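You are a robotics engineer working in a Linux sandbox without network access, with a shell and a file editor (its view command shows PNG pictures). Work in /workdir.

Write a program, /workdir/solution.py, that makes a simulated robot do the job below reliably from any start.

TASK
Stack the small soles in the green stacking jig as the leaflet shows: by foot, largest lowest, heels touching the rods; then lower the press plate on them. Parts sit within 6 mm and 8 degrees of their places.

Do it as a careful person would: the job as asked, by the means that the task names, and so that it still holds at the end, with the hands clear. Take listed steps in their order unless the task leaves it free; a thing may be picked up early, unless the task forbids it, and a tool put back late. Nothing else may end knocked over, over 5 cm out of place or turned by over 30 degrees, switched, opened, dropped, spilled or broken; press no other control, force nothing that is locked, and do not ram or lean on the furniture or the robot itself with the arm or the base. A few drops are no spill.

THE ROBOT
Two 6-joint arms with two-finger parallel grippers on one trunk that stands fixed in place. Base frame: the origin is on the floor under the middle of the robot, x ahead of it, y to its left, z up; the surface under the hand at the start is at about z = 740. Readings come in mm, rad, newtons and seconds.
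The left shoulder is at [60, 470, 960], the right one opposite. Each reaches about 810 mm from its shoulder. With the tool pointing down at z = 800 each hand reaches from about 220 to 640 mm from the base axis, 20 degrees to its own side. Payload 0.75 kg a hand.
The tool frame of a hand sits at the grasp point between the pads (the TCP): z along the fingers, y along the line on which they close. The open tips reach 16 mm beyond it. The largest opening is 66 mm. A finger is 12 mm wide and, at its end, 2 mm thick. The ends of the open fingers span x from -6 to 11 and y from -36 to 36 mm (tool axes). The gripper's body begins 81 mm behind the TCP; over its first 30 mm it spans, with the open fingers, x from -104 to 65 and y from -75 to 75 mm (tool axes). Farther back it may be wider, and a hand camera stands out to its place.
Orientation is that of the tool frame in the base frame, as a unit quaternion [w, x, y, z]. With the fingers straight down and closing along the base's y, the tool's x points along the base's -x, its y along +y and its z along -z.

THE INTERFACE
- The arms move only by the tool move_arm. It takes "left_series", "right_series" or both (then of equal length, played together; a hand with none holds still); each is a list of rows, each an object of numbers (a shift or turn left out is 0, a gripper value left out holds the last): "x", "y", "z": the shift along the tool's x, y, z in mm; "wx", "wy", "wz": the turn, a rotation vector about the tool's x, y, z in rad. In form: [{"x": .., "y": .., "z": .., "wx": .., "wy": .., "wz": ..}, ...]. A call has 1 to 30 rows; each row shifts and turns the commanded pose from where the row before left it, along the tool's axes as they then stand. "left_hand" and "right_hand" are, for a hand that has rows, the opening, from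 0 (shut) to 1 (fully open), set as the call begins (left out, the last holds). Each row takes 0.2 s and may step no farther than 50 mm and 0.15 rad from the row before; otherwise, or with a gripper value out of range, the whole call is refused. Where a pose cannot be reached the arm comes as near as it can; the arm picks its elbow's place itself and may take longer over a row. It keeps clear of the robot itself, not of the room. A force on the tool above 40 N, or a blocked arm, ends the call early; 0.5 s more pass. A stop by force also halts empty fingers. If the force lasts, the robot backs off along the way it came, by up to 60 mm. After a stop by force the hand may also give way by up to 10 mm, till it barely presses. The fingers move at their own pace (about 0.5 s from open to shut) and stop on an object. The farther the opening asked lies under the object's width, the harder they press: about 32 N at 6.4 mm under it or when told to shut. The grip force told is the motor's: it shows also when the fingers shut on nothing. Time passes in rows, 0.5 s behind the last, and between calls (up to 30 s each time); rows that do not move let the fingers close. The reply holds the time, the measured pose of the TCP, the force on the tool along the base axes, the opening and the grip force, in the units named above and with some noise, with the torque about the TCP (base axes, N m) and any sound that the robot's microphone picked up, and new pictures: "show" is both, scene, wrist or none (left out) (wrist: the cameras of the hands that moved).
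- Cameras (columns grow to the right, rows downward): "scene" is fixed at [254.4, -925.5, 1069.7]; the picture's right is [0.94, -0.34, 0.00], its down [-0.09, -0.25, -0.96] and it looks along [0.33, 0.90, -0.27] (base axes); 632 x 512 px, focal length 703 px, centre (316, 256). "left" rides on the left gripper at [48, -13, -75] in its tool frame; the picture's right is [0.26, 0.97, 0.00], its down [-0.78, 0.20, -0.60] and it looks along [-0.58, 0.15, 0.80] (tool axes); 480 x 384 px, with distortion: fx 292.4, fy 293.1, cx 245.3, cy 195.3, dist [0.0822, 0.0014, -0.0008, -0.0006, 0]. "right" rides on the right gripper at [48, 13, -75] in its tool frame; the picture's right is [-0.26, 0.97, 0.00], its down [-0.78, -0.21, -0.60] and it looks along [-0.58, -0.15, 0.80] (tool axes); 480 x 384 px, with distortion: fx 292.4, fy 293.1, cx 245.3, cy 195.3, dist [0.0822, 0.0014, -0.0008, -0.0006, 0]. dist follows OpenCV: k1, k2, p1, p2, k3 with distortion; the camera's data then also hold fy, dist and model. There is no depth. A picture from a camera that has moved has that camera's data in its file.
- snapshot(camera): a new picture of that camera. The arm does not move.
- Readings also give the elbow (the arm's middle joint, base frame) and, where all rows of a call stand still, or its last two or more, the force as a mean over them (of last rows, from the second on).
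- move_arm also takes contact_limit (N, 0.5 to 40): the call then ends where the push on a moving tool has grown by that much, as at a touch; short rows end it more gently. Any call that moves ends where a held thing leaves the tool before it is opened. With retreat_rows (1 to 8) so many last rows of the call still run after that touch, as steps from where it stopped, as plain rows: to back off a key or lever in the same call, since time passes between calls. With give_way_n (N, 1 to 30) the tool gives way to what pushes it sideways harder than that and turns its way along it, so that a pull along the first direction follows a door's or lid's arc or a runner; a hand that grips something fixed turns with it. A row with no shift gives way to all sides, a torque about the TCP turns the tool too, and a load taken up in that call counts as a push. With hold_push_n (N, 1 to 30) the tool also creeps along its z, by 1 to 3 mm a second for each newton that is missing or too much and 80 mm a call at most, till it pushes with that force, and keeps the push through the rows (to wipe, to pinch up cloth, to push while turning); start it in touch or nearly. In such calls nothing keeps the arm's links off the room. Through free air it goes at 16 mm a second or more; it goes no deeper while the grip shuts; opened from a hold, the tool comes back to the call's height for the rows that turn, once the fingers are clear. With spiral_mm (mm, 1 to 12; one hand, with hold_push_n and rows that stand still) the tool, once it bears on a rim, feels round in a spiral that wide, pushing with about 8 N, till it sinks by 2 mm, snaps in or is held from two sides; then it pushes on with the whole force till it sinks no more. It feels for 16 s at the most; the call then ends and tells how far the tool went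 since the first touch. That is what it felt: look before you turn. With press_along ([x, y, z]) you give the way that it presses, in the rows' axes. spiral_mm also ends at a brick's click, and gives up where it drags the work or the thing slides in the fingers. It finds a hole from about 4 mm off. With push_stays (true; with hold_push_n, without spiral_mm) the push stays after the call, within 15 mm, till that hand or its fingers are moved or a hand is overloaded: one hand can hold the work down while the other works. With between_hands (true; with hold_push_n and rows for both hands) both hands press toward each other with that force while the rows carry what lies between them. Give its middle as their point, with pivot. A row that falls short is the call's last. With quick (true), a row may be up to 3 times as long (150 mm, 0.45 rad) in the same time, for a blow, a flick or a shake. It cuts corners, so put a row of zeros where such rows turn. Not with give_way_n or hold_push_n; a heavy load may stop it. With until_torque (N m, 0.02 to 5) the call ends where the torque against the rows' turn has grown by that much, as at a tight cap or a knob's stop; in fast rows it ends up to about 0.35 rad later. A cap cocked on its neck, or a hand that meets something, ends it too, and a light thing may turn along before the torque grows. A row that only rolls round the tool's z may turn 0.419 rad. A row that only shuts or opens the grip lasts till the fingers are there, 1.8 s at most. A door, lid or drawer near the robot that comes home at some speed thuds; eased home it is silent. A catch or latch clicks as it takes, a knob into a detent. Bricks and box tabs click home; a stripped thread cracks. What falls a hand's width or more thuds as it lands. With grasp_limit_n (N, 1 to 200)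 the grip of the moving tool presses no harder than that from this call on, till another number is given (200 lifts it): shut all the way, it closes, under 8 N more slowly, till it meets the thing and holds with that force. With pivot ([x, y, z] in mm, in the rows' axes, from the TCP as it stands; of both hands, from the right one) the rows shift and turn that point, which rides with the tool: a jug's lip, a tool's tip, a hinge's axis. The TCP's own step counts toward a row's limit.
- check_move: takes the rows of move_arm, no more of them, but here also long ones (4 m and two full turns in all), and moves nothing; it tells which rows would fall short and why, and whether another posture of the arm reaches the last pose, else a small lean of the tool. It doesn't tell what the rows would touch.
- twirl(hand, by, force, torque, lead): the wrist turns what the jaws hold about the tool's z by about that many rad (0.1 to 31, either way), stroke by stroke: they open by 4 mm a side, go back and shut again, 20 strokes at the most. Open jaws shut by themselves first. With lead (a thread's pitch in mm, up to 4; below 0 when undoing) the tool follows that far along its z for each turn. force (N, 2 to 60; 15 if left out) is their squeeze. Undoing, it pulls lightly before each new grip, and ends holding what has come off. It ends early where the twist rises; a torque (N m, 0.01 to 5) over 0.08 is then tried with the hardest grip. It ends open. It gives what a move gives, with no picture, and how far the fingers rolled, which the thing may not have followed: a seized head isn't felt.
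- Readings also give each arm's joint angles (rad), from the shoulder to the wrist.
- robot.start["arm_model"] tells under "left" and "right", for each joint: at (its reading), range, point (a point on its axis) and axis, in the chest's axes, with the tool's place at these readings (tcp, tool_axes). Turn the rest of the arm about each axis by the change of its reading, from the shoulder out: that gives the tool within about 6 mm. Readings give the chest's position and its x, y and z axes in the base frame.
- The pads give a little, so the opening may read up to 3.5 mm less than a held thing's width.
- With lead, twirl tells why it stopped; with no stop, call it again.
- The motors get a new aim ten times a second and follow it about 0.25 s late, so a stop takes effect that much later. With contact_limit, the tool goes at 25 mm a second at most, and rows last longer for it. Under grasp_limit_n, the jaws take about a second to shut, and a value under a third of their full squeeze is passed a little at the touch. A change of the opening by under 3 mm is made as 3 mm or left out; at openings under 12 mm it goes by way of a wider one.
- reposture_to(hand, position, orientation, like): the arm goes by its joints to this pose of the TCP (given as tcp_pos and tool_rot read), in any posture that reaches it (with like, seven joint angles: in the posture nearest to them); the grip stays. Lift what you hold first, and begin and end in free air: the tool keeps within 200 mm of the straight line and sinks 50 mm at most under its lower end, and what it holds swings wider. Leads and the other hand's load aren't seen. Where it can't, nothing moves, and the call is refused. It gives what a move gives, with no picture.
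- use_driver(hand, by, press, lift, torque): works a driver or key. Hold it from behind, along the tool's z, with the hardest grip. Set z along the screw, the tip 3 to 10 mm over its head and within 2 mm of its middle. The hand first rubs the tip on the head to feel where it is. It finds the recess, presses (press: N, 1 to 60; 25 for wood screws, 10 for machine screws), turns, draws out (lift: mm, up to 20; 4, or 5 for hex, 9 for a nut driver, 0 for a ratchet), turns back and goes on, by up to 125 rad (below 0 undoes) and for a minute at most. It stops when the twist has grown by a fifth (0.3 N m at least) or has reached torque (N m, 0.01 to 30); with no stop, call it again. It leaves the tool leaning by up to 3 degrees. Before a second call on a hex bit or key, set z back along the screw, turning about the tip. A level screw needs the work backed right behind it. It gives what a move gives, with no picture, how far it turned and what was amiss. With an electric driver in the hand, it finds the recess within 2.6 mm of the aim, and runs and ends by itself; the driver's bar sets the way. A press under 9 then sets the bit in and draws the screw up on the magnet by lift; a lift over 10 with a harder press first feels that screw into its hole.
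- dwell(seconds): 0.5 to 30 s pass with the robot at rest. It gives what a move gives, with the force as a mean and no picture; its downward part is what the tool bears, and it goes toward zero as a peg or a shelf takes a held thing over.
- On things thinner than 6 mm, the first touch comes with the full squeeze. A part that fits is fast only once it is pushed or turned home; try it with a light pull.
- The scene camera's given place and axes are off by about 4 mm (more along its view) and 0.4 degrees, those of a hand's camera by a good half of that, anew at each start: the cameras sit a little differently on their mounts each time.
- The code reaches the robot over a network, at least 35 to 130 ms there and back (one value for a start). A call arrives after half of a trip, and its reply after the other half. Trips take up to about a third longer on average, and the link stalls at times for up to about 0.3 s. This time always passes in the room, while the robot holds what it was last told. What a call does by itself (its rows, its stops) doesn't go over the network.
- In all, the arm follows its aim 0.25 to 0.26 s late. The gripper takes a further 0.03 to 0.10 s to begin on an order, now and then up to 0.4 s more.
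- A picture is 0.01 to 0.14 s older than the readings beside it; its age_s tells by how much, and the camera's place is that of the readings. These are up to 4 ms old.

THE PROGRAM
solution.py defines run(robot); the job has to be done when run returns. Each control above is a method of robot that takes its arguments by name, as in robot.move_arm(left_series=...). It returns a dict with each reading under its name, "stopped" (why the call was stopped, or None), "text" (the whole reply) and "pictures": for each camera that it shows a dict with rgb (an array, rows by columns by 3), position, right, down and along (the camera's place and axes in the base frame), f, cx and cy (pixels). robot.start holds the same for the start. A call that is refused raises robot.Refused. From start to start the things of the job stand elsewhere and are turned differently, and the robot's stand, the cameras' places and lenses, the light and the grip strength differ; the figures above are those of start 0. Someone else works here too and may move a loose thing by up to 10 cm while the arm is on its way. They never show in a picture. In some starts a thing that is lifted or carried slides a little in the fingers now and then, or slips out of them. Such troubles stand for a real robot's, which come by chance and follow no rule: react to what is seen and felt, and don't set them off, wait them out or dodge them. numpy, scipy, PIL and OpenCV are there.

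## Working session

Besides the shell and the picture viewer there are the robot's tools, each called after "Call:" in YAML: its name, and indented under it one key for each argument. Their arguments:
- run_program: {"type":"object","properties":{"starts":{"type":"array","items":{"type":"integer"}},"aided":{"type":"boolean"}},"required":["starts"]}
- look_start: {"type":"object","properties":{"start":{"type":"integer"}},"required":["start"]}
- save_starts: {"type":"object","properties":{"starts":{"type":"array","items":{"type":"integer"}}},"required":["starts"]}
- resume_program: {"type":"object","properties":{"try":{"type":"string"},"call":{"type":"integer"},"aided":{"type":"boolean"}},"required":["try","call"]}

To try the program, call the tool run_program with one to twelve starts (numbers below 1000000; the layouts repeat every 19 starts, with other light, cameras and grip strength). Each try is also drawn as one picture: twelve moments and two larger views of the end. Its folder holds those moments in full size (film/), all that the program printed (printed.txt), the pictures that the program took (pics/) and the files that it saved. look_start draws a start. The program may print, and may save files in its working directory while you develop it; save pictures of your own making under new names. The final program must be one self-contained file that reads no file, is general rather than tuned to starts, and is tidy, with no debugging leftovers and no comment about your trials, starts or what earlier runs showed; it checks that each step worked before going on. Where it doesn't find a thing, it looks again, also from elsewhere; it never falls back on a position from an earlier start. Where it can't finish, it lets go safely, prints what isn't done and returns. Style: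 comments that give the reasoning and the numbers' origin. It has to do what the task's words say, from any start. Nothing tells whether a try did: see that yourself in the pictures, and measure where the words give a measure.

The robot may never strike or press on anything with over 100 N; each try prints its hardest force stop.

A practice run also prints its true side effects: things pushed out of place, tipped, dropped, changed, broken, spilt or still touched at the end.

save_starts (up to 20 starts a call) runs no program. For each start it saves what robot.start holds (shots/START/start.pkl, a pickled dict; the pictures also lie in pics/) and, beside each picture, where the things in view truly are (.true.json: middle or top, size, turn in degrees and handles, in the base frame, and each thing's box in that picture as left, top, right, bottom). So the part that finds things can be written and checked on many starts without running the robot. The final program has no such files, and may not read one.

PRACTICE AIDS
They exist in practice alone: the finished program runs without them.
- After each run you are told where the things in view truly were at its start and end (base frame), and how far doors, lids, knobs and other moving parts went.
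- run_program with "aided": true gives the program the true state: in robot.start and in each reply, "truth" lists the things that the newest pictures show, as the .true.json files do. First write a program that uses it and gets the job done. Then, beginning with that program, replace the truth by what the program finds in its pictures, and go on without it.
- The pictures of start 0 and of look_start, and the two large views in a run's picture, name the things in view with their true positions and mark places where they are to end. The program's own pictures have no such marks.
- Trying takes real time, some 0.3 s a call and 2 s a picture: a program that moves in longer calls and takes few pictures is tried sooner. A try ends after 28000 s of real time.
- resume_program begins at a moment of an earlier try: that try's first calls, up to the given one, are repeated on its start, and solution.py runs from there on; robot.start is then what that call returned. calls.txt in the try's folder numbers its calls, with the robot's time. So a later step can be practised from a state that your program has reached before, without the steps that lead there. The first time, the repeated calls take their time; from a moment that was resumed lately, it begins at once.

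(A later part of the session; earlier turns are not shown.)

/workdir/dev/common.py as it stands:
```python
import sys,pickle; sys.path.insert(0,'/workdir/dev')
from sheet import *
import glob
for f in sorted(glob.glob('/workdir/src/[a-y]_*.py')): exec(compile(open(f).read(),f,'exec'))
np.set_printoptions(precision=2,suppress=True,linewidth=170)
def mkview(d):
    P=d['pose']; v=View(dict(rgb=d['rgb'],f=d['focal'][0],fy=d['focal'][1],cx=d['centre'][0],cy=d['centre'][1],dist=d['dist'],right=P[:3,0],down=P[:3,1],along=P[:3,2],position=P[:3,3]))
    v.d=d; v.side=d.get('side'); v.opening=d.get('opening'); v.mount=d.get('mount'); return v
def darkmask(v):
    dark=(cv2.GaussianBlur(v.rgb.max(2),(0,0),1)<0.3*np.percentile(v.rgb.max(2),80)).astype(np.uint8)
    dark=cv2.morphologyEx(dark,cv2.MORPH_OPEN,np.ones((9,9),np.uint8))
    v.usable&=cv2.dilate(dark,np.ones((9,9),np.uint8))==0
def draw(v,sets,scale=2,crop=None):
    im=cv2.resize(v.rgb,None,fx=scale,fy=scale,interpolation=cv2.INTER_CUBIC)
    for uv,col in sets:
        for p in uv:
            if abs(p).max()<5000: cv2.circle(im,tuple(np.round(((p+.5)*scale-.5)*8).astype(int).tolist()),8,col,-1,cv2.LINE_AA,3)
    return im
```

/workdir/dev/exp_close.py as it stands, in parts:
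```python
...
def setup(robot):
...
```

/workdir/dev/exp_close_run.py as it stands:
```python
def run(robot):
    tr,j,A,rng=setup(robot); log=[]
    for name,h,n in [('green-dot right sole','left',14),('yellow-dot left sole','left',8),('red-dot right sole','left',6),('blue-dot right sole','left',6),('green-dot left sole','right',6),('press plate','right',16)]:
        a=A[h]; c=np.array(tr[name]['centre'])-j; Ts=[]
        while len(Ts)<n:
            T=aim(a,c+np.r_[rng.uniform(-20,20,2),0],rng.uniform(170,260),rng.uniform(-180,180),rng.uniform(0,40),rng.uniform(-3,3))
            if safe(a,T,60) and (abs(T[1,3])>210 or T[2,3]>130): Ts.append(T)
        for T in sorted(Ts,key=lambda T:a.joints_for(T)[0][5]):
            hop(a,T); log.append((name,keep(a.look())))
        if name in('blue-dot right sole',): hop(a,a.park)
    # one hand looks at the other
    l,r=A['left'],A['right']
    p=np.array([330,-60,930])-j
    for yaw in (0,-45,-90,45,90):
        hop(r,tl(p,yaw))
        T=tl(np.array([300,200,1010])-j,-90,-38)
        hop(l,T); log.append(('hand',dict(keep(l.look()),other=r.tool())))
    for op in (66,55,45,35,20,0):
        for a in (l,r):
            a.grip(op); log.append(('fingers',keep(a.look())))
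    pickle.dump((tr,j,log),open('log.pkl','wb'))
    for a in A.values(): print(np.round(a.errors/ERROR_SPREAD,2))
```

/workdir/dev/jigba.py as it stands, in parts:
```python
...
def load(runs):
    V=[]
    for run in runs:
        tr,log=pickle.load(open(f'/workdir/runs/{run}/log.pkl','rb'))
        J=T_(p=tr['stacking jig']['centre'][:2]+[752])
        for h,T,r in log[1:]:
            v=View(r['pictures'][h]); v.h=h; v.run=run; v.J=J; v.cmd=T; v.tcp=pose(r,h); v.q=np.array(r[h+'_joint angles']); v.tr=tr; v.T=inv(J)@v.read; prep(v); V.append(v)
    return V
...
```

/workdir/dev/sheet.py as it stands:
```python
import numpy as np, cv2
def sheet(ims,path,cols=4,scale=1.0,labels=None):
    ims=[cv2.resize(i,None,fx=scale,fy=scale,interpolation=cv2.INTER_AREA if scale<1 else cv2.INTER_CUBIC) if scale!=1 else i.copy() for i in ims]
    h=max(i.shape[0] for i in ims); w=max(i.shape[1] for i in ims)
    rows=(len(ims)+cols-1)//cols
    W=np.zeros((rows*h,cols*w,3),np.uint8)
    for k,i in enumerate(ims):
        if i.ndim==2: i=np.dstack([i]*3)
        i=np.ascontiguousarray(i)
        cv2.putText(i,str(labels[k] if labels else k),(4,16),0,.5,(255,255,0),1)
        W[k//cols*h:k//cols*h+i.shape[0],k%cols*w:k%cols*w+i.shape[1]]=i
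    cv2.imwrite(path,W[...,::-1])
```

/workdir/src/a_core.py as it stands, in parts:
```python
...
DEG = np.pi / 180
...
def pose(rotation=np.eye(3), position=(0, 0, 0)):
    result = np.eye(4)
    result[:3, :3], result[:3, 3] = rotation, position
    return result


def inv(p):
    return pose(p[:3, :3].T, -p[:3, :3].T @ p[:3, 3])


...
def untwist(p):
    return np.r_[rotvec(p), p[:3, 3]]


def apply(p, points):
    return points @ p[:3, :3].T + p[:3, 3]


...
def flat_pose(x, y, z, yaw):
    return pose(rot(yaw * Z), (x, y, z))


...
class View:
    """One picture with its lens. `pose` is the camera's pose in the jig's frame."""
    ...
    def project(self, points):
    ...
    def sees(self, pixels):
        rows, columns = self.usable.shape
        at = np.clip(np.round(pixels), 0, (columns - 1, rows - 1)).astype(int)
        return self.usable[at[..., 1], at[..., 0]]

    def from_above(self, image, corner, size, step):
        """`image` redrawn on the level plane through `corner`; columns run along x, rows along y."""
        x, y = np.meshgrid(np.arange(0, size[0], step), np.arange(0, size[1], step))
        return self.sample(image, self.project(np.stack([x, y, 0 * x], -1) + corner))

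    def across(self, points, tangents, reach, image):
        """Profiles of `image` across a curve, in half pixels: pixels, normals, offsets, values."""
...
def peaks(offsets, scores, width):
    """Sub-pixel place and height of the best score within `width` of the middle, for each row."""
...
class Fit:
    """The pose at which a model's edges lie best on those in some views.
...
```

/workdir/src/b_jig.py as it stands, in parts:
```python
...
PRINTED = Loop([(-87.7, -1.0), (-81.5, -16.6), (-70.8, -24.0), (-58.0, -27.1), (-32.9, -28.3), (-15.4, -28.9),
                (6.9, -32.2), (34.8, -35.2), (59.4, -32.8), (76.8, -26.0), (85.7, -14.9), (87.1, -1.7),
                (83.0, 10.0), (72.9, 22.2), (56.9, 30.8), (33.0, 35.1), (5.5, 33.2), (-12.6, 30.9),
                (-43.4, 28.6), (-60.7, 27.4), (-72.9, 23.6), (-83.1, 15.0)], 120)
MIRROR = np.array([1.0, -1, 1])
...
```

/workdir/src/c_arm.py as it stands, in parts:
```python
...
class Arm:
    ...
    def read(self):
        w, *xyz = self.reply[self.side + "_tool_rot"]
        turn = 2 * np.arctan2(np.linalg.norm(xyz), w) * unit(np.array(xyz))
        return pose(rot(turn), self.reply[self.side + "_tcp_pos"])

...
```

View /workdir/v/a.png

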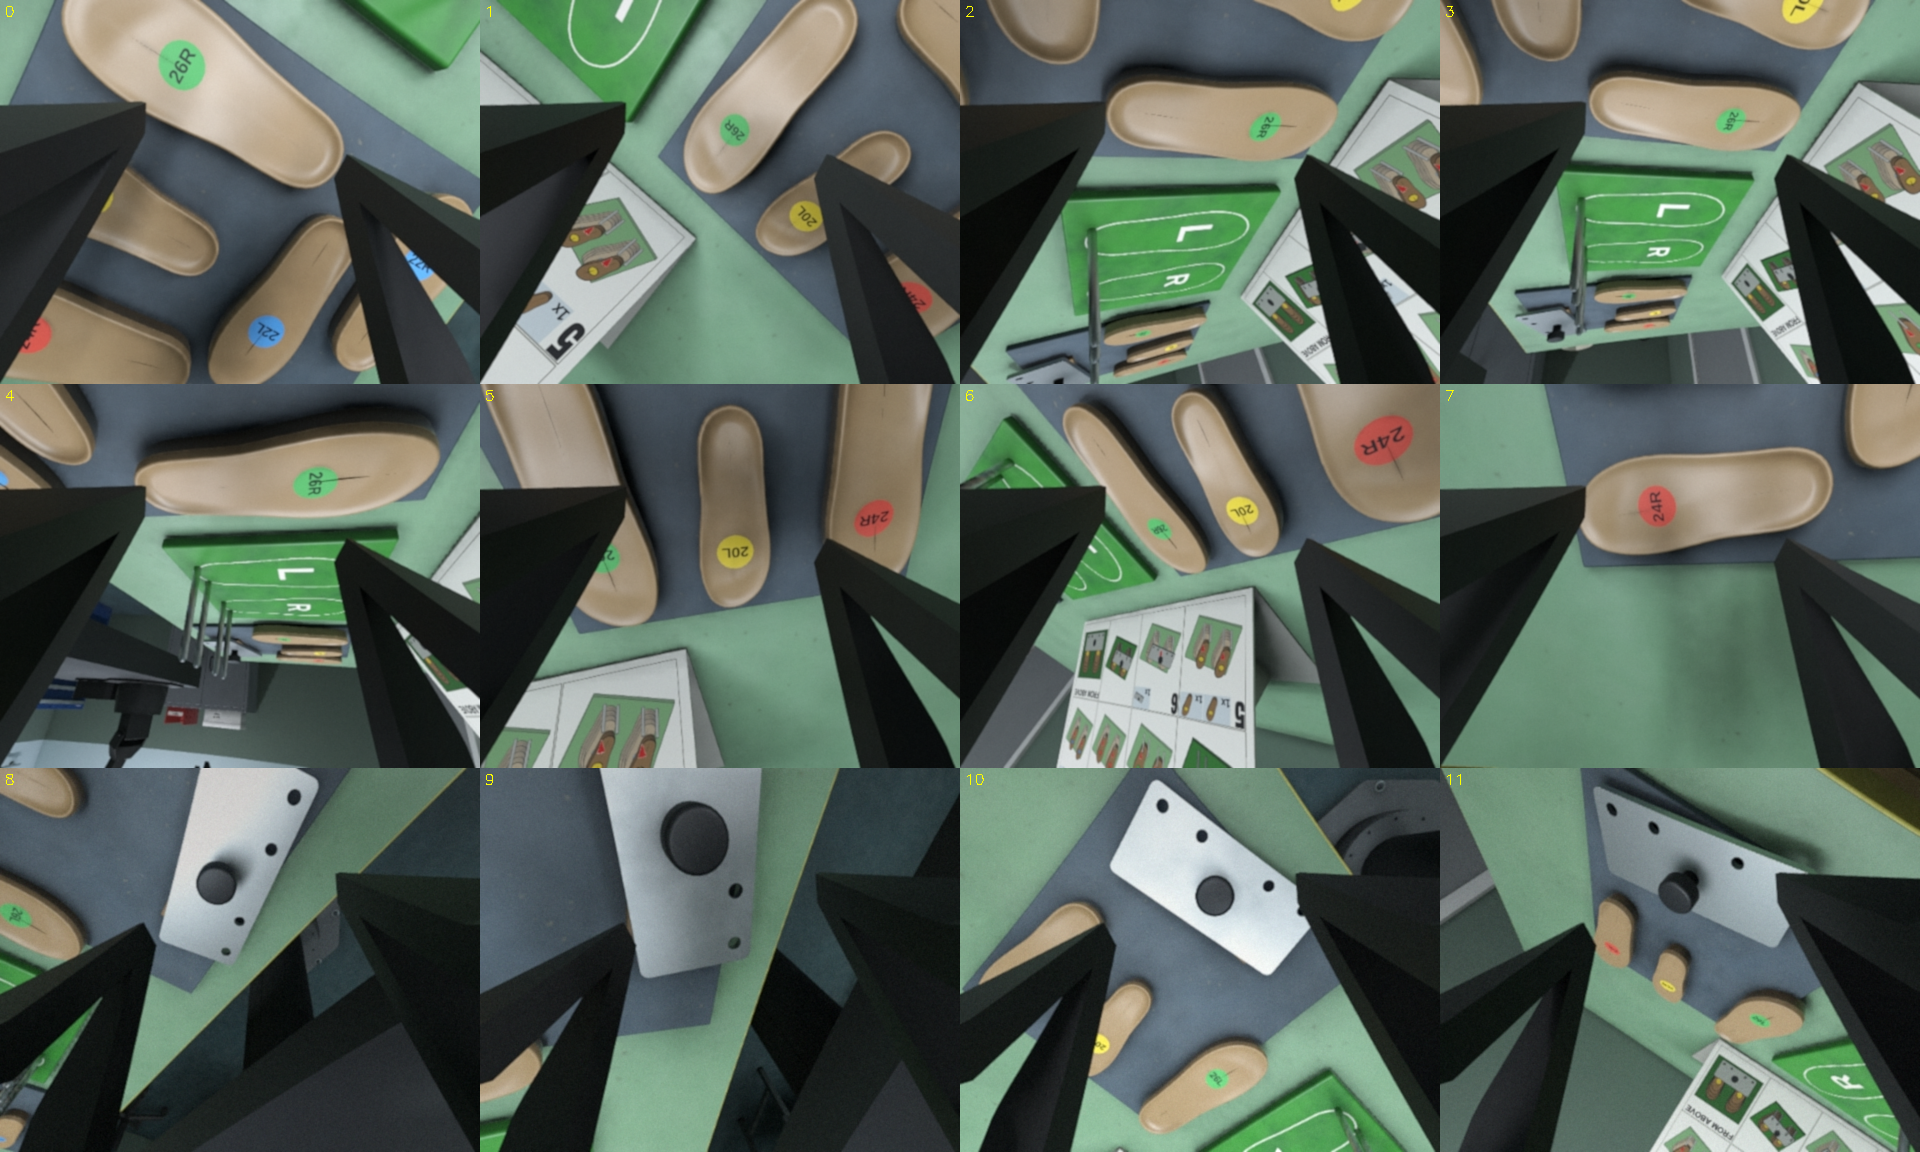

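View /workdir/v/b.png

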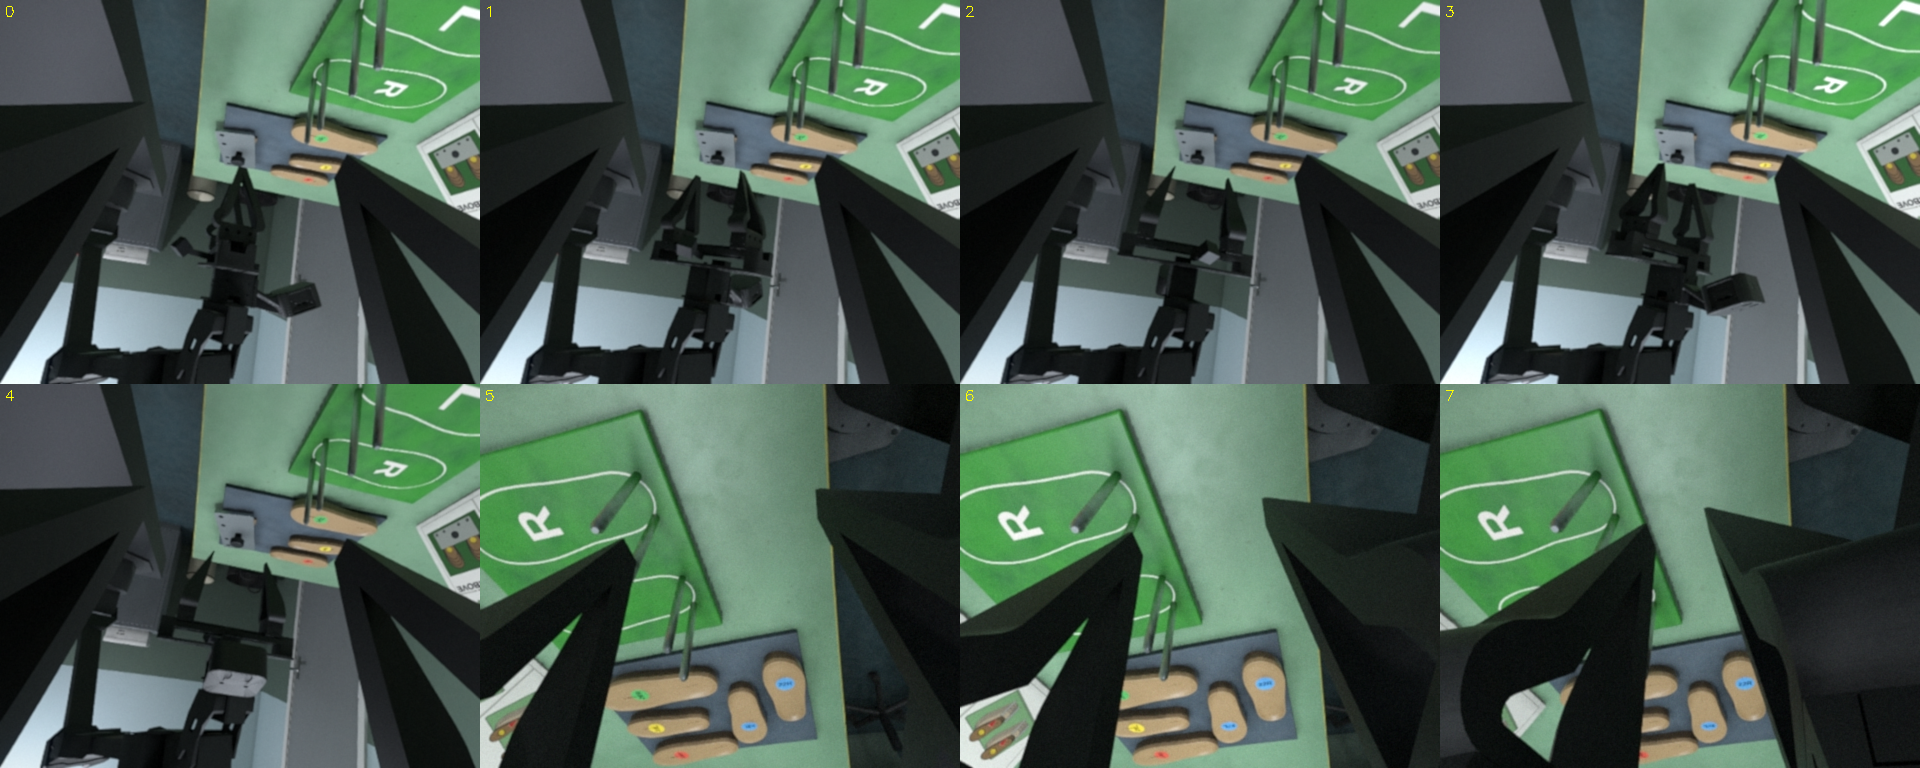

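```bash
cd /workdir; python3 - <<'E'
exec(open('/workdir/dev/common.py').read())
tr,j,log=pickle.load(open('/workdir/runs/005_start7/log.pkl','rb'))
def plane(v,T,u0,u1,w0,w1,res):
    U,W=np.meshgrid(np.arange(u0,u1,res),np.arange(w0,w1,res))
    uv=v.project(apply(T,np.stack([U,W,0*U],-1))); im=cv2.remap(v.rgb,uv[...,0].astype('f'),uv[...,1].astype('f'),cv2.INTER_CUBIC).astype(float); return im,v.sees(uv)
def grid(im,u0,w0,res,step=20):
    im=np.ascontiguousarray(im.astype(np.uint8))
    for u in range(-200,201,step):
        x=int(round((u-u0)/res)); y=int(round((u-w0)/res))
        im[::4,x:x+1]=(255,0,0) if x>=0 else 0
        if y>=0: im[y:y+1,::4]=(255,0,0)
        cv2.putText(im,str(u),(x+2,10),0,.35,(255,255,0),1); cv2.putText(im,str(u),(2,y-2),0,.35,(255,255,0),1)
    return im
H=[d for n,d in log if n=='hand']; ims=[]
for k,ax in ((0,X),(2,Y),(4,Y)):
    v=mkview(H[k]); T=H[k]['other']@pose(np.column_stack([ax,Z,np.cross(ax,Z)]))
    im,_=plane(v,T,-120,120,-160,30,.4); ims.append(grid(np.clip((im/255)**.5*330,0,255),-120,-160,.4))
out=[np.hstack(ims)]
ims=[]
for name,zs,a in (('press plate',(6,8,36),14),):
    V=[mkview(d) for n,d in log if n==name]; [darkmask(v) for v in V]
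    for z in zs:
        c=np.array(tr[name]['centre'])-j; T=flat_pose(c[0],c[1],z,(tr[name]['yaw'])*DEG)
        S=[]
        for v in V:
            v.usable[3:-3,3:-3]=True
            im,ok=plane(v,T,-100,100,-55,55,1/3); im[~ok]=np.nan; S.append(im)
        ims.append(grid(np.nan_to_num(np.nanpercentile(S,60,axis=0)),-100,-55,1/3))
out.append(np.hstack(ims)); ims=[]
for name,zs in (('green-dot right sole',(9,12,14)),):
    V=[mkview(d) for n,d in log if n==name]; [darkmask(v) for v in V]
    for z in zs:
        c=np.array(tr[name]['centre'])-j; T=flat_pose(c[0],c[1],z,(tr[name]['yaw']+90)*DEG)
        S=[]
        for v in V:
            im,ok=plane(v,T,-100,100,-45,45,1/3); im[~ok]=np.nan; S.append(im)
        ims.append(grid(np.nan_to_num(np.nanmedian(S,0)),-100,-45,1/3))
out.append(np.hstack(ims))
cv2.imwrite('/workdir/v/a.png',np.vstack([o[:,:1800] for o in out])[...,::-1])
E
```

```text
(no output)
```

View /workdir/v/a.png

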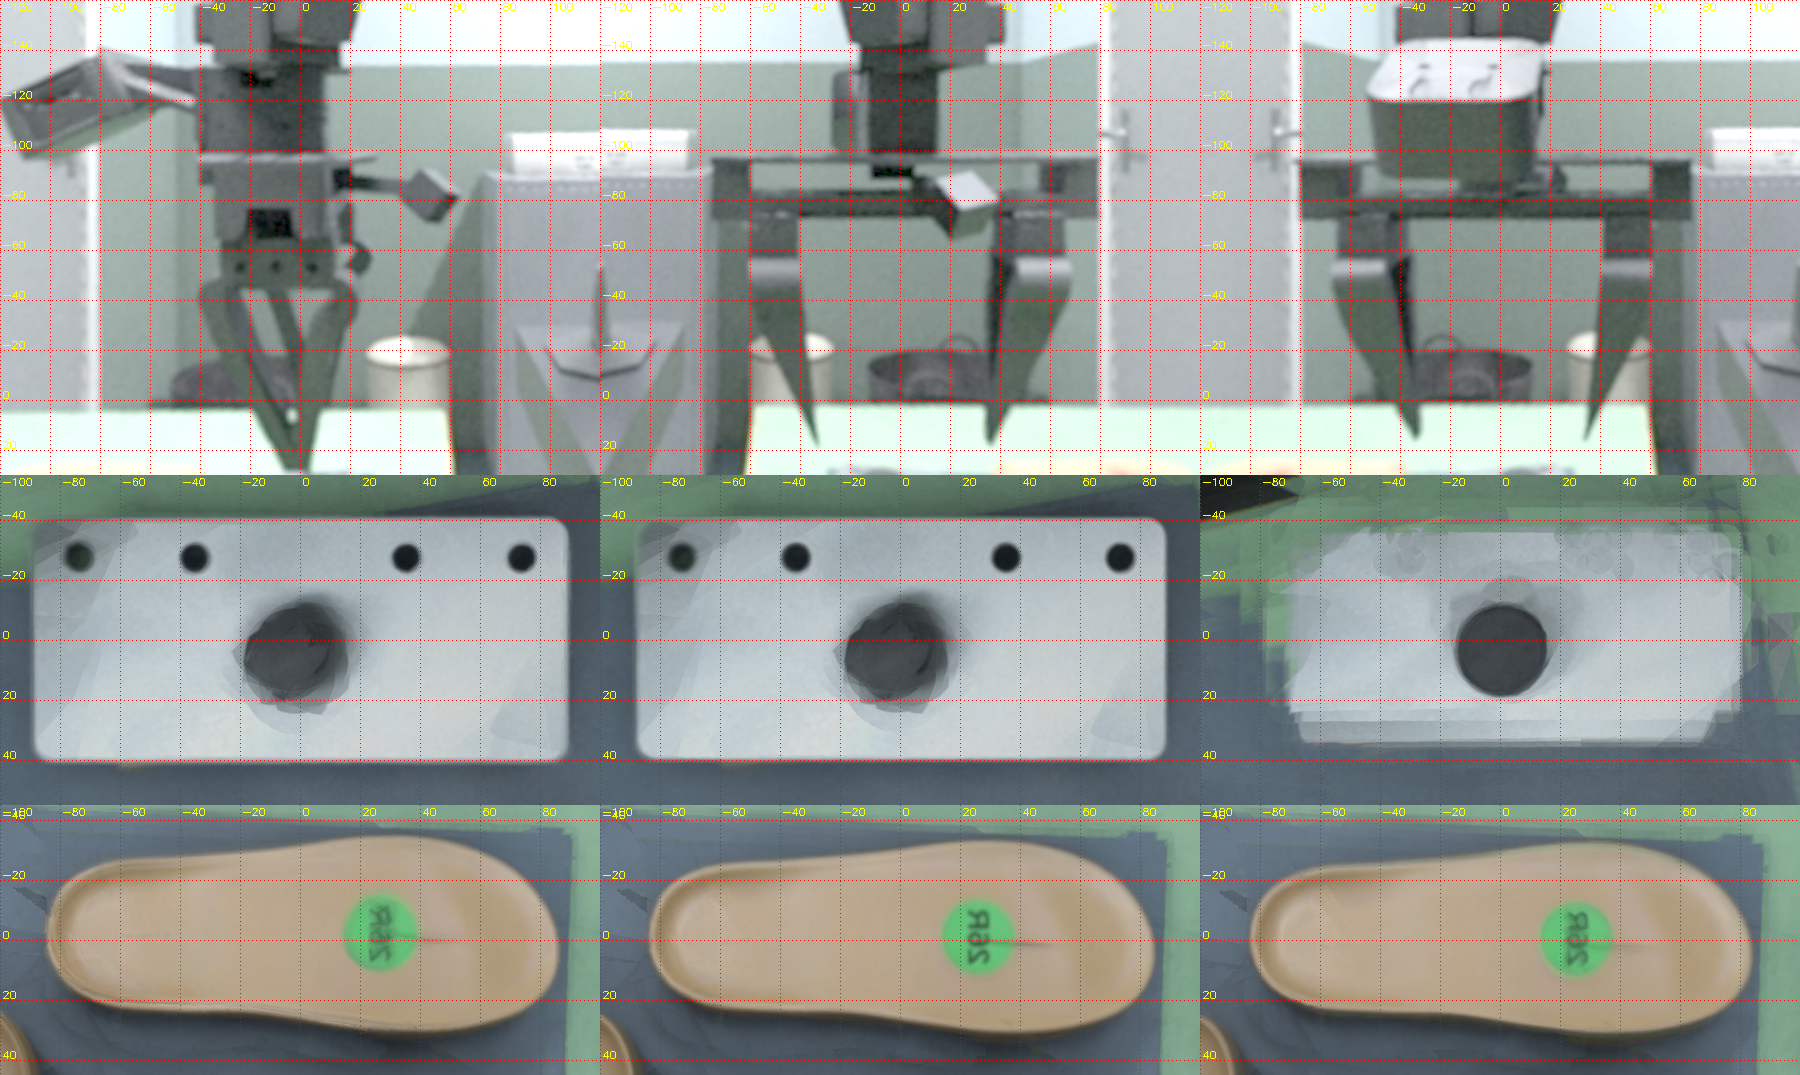

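```bash
cd /workdir
python3 - <<'E'
exec(open('/workdir/dev/common.py').read())
tr,j,log=pickle.load(open('/workdir/runs/005_start7/log.pkl','rb'))
def g(im,s): return cv2.resize((255*(im/255.)**.7).astype(np.uint8),None,fx=s,fy=s,interpolation=cv2.INTER_CUBIC)
a=g(log[13][1]['rgb'][10:140,125:450],3)
b=g(log[53][1]['rgb'][40:170,150:366],3)
s=cv2.imread('/workdir/shots/14/pics/000_scene.png')[...,::-1]
c=g(s[350:480,185:545],3); d=g(cv2.imread('/workdir/shots/2/pics/000_scene.png')[335:465,95:276,::-1],3)
cv2.imwrite('/workdir/v/a.png',np.vstack([np.hstack([a,b]),np.hstack([c,d])])[...,::-1])
E
```

```text
(no output)
```

View /workdir/v/a.png

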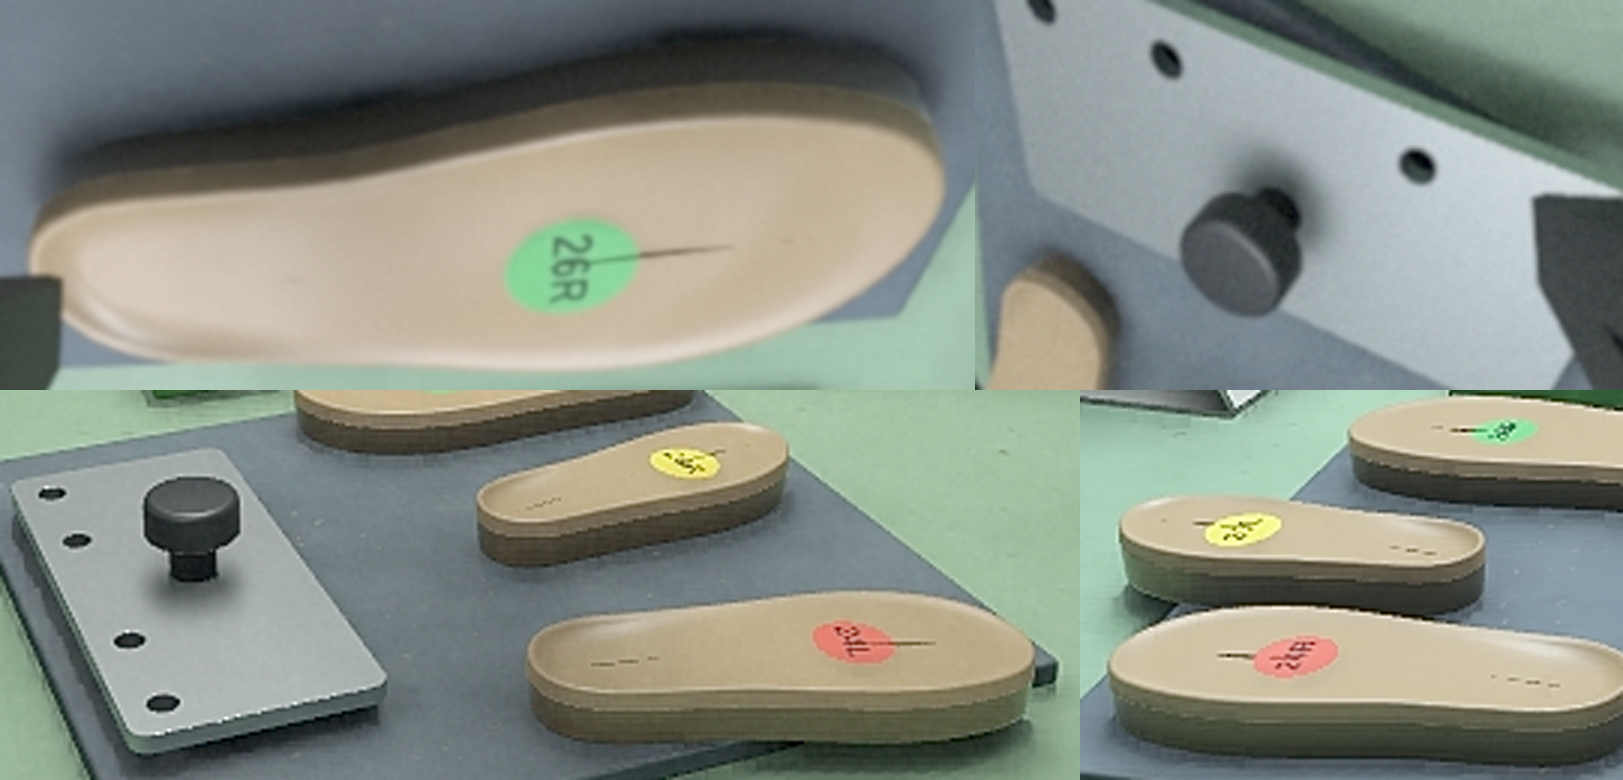

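```bash
cd /workdir; cat > dev/solefit.py <<'E'
exec(open('/workdir/dev/common.py').read())
tr,j,log=pickle.load(open('/workdir/runs/005_start7/log.pkl','rb'))
LEN=dict(green=168.6,red=155.4,blue=142.2,yellow=129.)
base=(PRINTED.points-3*PRINTED.outward-[-.15,0,0]); print(np.ptp(base,axis=0)); base/=np.ptp(base[:,0])
N=len(base); corr=np.zeros(N); zc=np.zeros(N)
def model(col,foot):
    P=base*LEN[col]+PRINTED.outward*corr[:,None]+Z*(18+zc[:,None]); n=PRINTED.outward
    if foot=='right': P=P*MIRROR; n=n*MIRROR
    return P,n
def matcher(P,n):
    def match(v,T,w):
        f=v.image[...,0]-.5*v.image[...,1]
        px,nn,off,val=v.across(apply(T,P),np.cross(Z,n)@T[:3,:3].T,w+3,f)
        s=np.sign(((v.project(apply(T,P+.5*n))-px)*nn).sum(1))
        o,h=peaks(off,-s[:,None]*gaussian_filter1d(val,1.5,axis=1,order=1),w)
        q=px+o[:,None]*nn; ok=v.sees(px)&v.sees(q); v.last=(ok,h,s)
        return P[ok],q[ok],nn[ok],2.*(h[ok]>1.5)
    return match
rows=[]
for name in ['green-dot right sole','yellow-dot left sole','red-dot right sole','blue-dot right sole','green-dot left sole']:
    col=name.split('-')[0]; foot=name.split()[1]; P,n=model(col,foot); m=matcher(P,n)
    V=[mkview(d) for k,d in log if k==name]; [darkmask(v) for v in V]
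    c=np.array(tr[name]['centre'])-j; T=flat_pose(c[0],c[1],-5,(tr[name]['yaw']+90)*DEG)
    f=Fit(m,V,T,[.1,.1,.1,10,10,10],(6,4,3,2,2)); e=untwist(inv(T)@f.pose)
    print(name,f.count,round(f.share,2),e[:3]/DEG,e[3:],np.std(f.miss[f.hits]))
    for v in V:
        g=Fit(m,[v],f.pose,[.1,.1,.1,10,10,10],(3,2,2)); e=untwist(inv(f.pose)@g.pose)
        if name.startswith('green-dot r'): print('    ',g.count,round(g.share,2),e[:3]/DEG,e[3:])
        Pm,q,nn,w=m(v,f.pose,3); ok,h,s=v.last; idx=np.where(ok)[0]
        W=apply(f.pose,Pm); ray=v.pose[:3,3]-W; nw=n[idx]@f.pose[:3,:3].T
        al=np.arctan2((ray*nw).sum(1),ray[:,2]); d=np.cos(al)[:,None]*nw-np.sin(al)[:,None]*Z
        sc=((v.project(W+d)-v.project(W))*nn).sum(1); off=((q-v.project(W))*nn).sum(1)/sc
        rows+= [(i,a,o,LEN[col]) for i,a,o,ww in zip(idx,al,off,w) if ww>0]
R=np.array(rows)
for a in range(-60,60,10):
    k=(R[:,1]>a*DEG)&(R[:,1]<(a+10)*DEG)
    if k.sum()>5: print(a+5,k.sum(),np.percentile(R[k,2],[16,50,84]))
for i in range(0,N,6):
    k=(abs(R[:,0]-i)<=2)&(abs(R[:,2])<1.5); A=np.c_[np.cos(R[k,1]),-np.sin(R[k,1])]
    print(i,np.round(base[i,:2]*168.6),np.linalg.lstsq(A,R[k,2],rcond=None)[0],[round(np.median(R[k&(R[:,3]==L),2]),2) for L in LEN.values()])
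E
python3 dev/solefit.py
```

```text
[169.02  64.36   0.  ]
green-dot right sole 1346 0.99 [ 0.84  0.16 -0.02] [ 0.36 -1.15 -0.85] 0.27519226016173937
     89 1.0 [ 1.22 -0.2   0.05] [-0.32  0.32 -0.23]
     101 1.0 [ 0.98 -0.2   0.03] [-0.16  0.45  0.21]
     108 0.99 [ 0.91 -0.39  0.1 ] [0.21 0.27 0.27]
     107 1.0 [-0.41 -1.32  0.22] [-0.32 -0.09 -0.99]
     108 1.0 [ 1.3  -0.33 -0.05] [ 0.22  0.48 -0.54]
     69 1.0 [ 0.16 -0.46  0.33] [ 0.12 -0.19 -0.75]
     105 1.0 [-0.75 -0.86  0.67] [ 0.77 -1.16 -1.29]
     97 1.0 [-0.96 -0.32  0.32] [ 1.17 -1.67 -1.66]
     95 1.0 [ 1.36 -1.14  0.48] [-0.65  0.05  0.02]
     119 1.0 [-0.36 -0.34  0.31] [ 0.27 -0.63 -0.63]
     69 1.0 [-0.33  0.6  -0.29] [ 0.57 -0.51 -0.66]
     120 1.0 [ 0.46 -1.19 -0.18] [-0.28  0.16 -0.84]
     64 1.0 [ 0.5   0.29 -0.17] [ 0.16 -0.25 -0.11]
     108 1.0 [-0.1  -0.01  0.02] [ 0.09 -0.13 -0.14]
yellow-dot left sole 764 0.94 [-0.11  0.27  0.04] [ 0.68 -0.83 -0.99] 0.35820614357921404
red-dot right sole 554 0.93 [ 0.14 -0.07  0.05] [ 0.24 -1.48 -0.76] 0.28799953194627514
blue-dot right sole 648 0.95 [-0.63  0.5   0.14] [ 0.86  0.26 -0.41] 0.33558572506822765
green-dot left sole 626 0.94 [ 1.03 -0.2  -0.24] [0.49 1.17 0.15] 0.4333870770905319
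-55 188 [-0.07  0.14  0.39]
-45 332 [-0.17  0.01  0.25]
-35 622 [-0.31 -0.01  0.19]
-25 594 [-0.31 -0.09  0.09]
-15 585 [-0.32 -0.14  0.03]
-5 513 [-0.46 -0.15  0.03]
5 524 [-0.33  0.03  0.26]
15 266 [-0.47 -0.22 -0.01]
25 206 [-0.29 -0.06  0.08]
35 162 [-0.2  -0.1   0.01]
45 95 [-0.19 -0.06  0.09]
0 [-84.  -1.] [-0.2   0.34] [np.float64(-0.06), np.float64(-0.11), np.float64(-0.12), np.float64(-0.07)]
6 [-77. -17.] [-0.07  0.14] [np.float64(-0.09), np.float64(-0.19), np.float64(-0.04), np.float64(0.03)]
12 [-59. -24.] [-0.09  0.03] [np.float64(-0.04), np.float64(-0.15), np.float64(-0.08), np.float64(-0.1)]
18 [-39. -25.] [-0.22 -0.05] [np.float64(-0.17), np.float64(-0.22), np.float64(-0.15), np.float64(-0.2)]
24 [-18. -26.] [-0.21  0.03] [np.float64(-0.15), np.float64(-0.15), np.float64(-0.16), np.float64(-0.23)]
30 [  3. -28.] [-0.11  0.06] [np.float64(-0.05), np.float64(-0.16), np.float64(-0.05), np.float64(-0.1)]
36 [ 23. -31.] [-0.12  0.09] [np.float64(-0.01), np.float64(-0.26), np.float64(-0.06), np.float64(-0.06)]
42 [ 44. -32.] [-0.1   0.09] [np.float64(0.03), np.float64(-0.21), np.float64(-0.07), np.float64(0.01)]
48 [ 64. -29.] [-0.06  0.17] [np.float64(0.06), np.float64(-0.07), np.float64(-0.16), np.float64(0.06)]
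54 [ 80. -19.] [-0.31  0.21] [np.float64(-0.16), np.float64(-0.19), np.float64(-0.38), np.float64(-0.06)]
60 [84. -2.] [-0.29  0.18] [np.float64(-0.11), np.float64(0.01), np.float64(-0.24), np.float64(-0.18)]
66 [76. 15.] [-0.16  0.31] [np.float64(0.09), np.float64(-0.05), np.float64(-0.02), np.float64(-0.09)]
72 [60. 26.] [-0.18  0.25] [np.float64(-0.07), np.float64(-0.19), np.float64(-0.12), np.float64(-0.07)]
78 [41. 31.] [-0.16  0.16] [np.float64(-0.01), np.float64(-0.18), np.float64(-0.2), np.float64(-0.01)]
84 [21. 32.] [-0.04  0.09] [np.float64(0.05), np.float64(-0.11), np.float64(-0.09), np.float64(0.07)]
90 [ 1. 29.] [-0.1  -0.01] [np.float64(-0.07), np.float64(-0.15), np.float64(-0.07), np.float64(-0.02)]
96 [-20.  27.] [-0.1  0. ] [np.float64(-0.06), np.float64(-0.11), np.float64(-0.1), np.float64(-0.02)]
102 [-41.  26.] [-0.15  0.03] [np.float64(-0.1), np.float64(-0.18), np.float64(-0.15), np.float64(-0.11)]
108 [-61.  24.] [-0.1   0.05] [np.float64(-0.04), np.float64(-0.1), np.float64(-0.14), np.float64(-0.09)]
114 [-78.  16.] [-0.09  0.26] [np.float64(0.02), np.float64(-0.14), np.float64(-0.11), np.float64(-0.02)]
```

```bash
cd /workdir
python3 - <<'E'
exec(open('/workdir/dev/common.py').read())
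tr,j,log=pickle.load(open('/workdir/runs/005_start7/log.pkl','rb'))
F=[d for n,d in log if n=='fingers']; ims=[]
for d in [F[0],F[4],F[8],F[1],F[5],F[7]]:
    v=mkview(d); v.pose=d['mount']; im=(255*(v.rgb/255.)**.6).astype(np.uint8).copy()
    for s in (1,-1):
        o=d['opening']/2
        pts=np.array([[x*w,s*(o+y),z] for z,w,t in ((16,6,2),(-45,26,24)) for x in(1,-1) for y in (0,t)])
        uv=v.project(pts); cv2.polylines(im,[cv2.convexHull(np.round(uv).astype(np.int32))],True,(255,0,0),1)
        for p in uv[:4]: cv2.circle(im,tuple(np.round(p).astype(int).tolist()),2,(255,255,0),-1)
    ims.append(im); print(d['opening'],d['mount'][:3,3])
import json
for s in (0,9,12):
    st=pickle.load(open(f'/workdir/shots/{s}/start.pkl','rb')); v=View(st['pictures']['scene'])
    jj=[t for t in json.load(open(f'/workdir/shots/{s}/pics/000_scene.true.json'))['things'] if t['name']=='stacking jig'][0]['centre']
    im=v.from_above(v.rgb,np.array([jj[0]-400,jj[1]-384,740]),(960,768),2).copy()
    for x in range(-400,500,50): im[::3,(x+400)//2]=(255,0,0) if x else (0,0,255)
    ims.append(im)
sheet(ims,'/workdir/v/a.png',3)
E
```

```text
65.9 [ 46.17 -12.18 -73.19]
45.0 [ 46.17 -12.18 -73.19]
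20.2 [ 46.17 -12.18 -73.19]
65.9 [ 48.14  13.67 -76.65]
45.0 [ 48.14  13.67 -76.65]
34.9 [ 48.14  13.67 -76.65]
```

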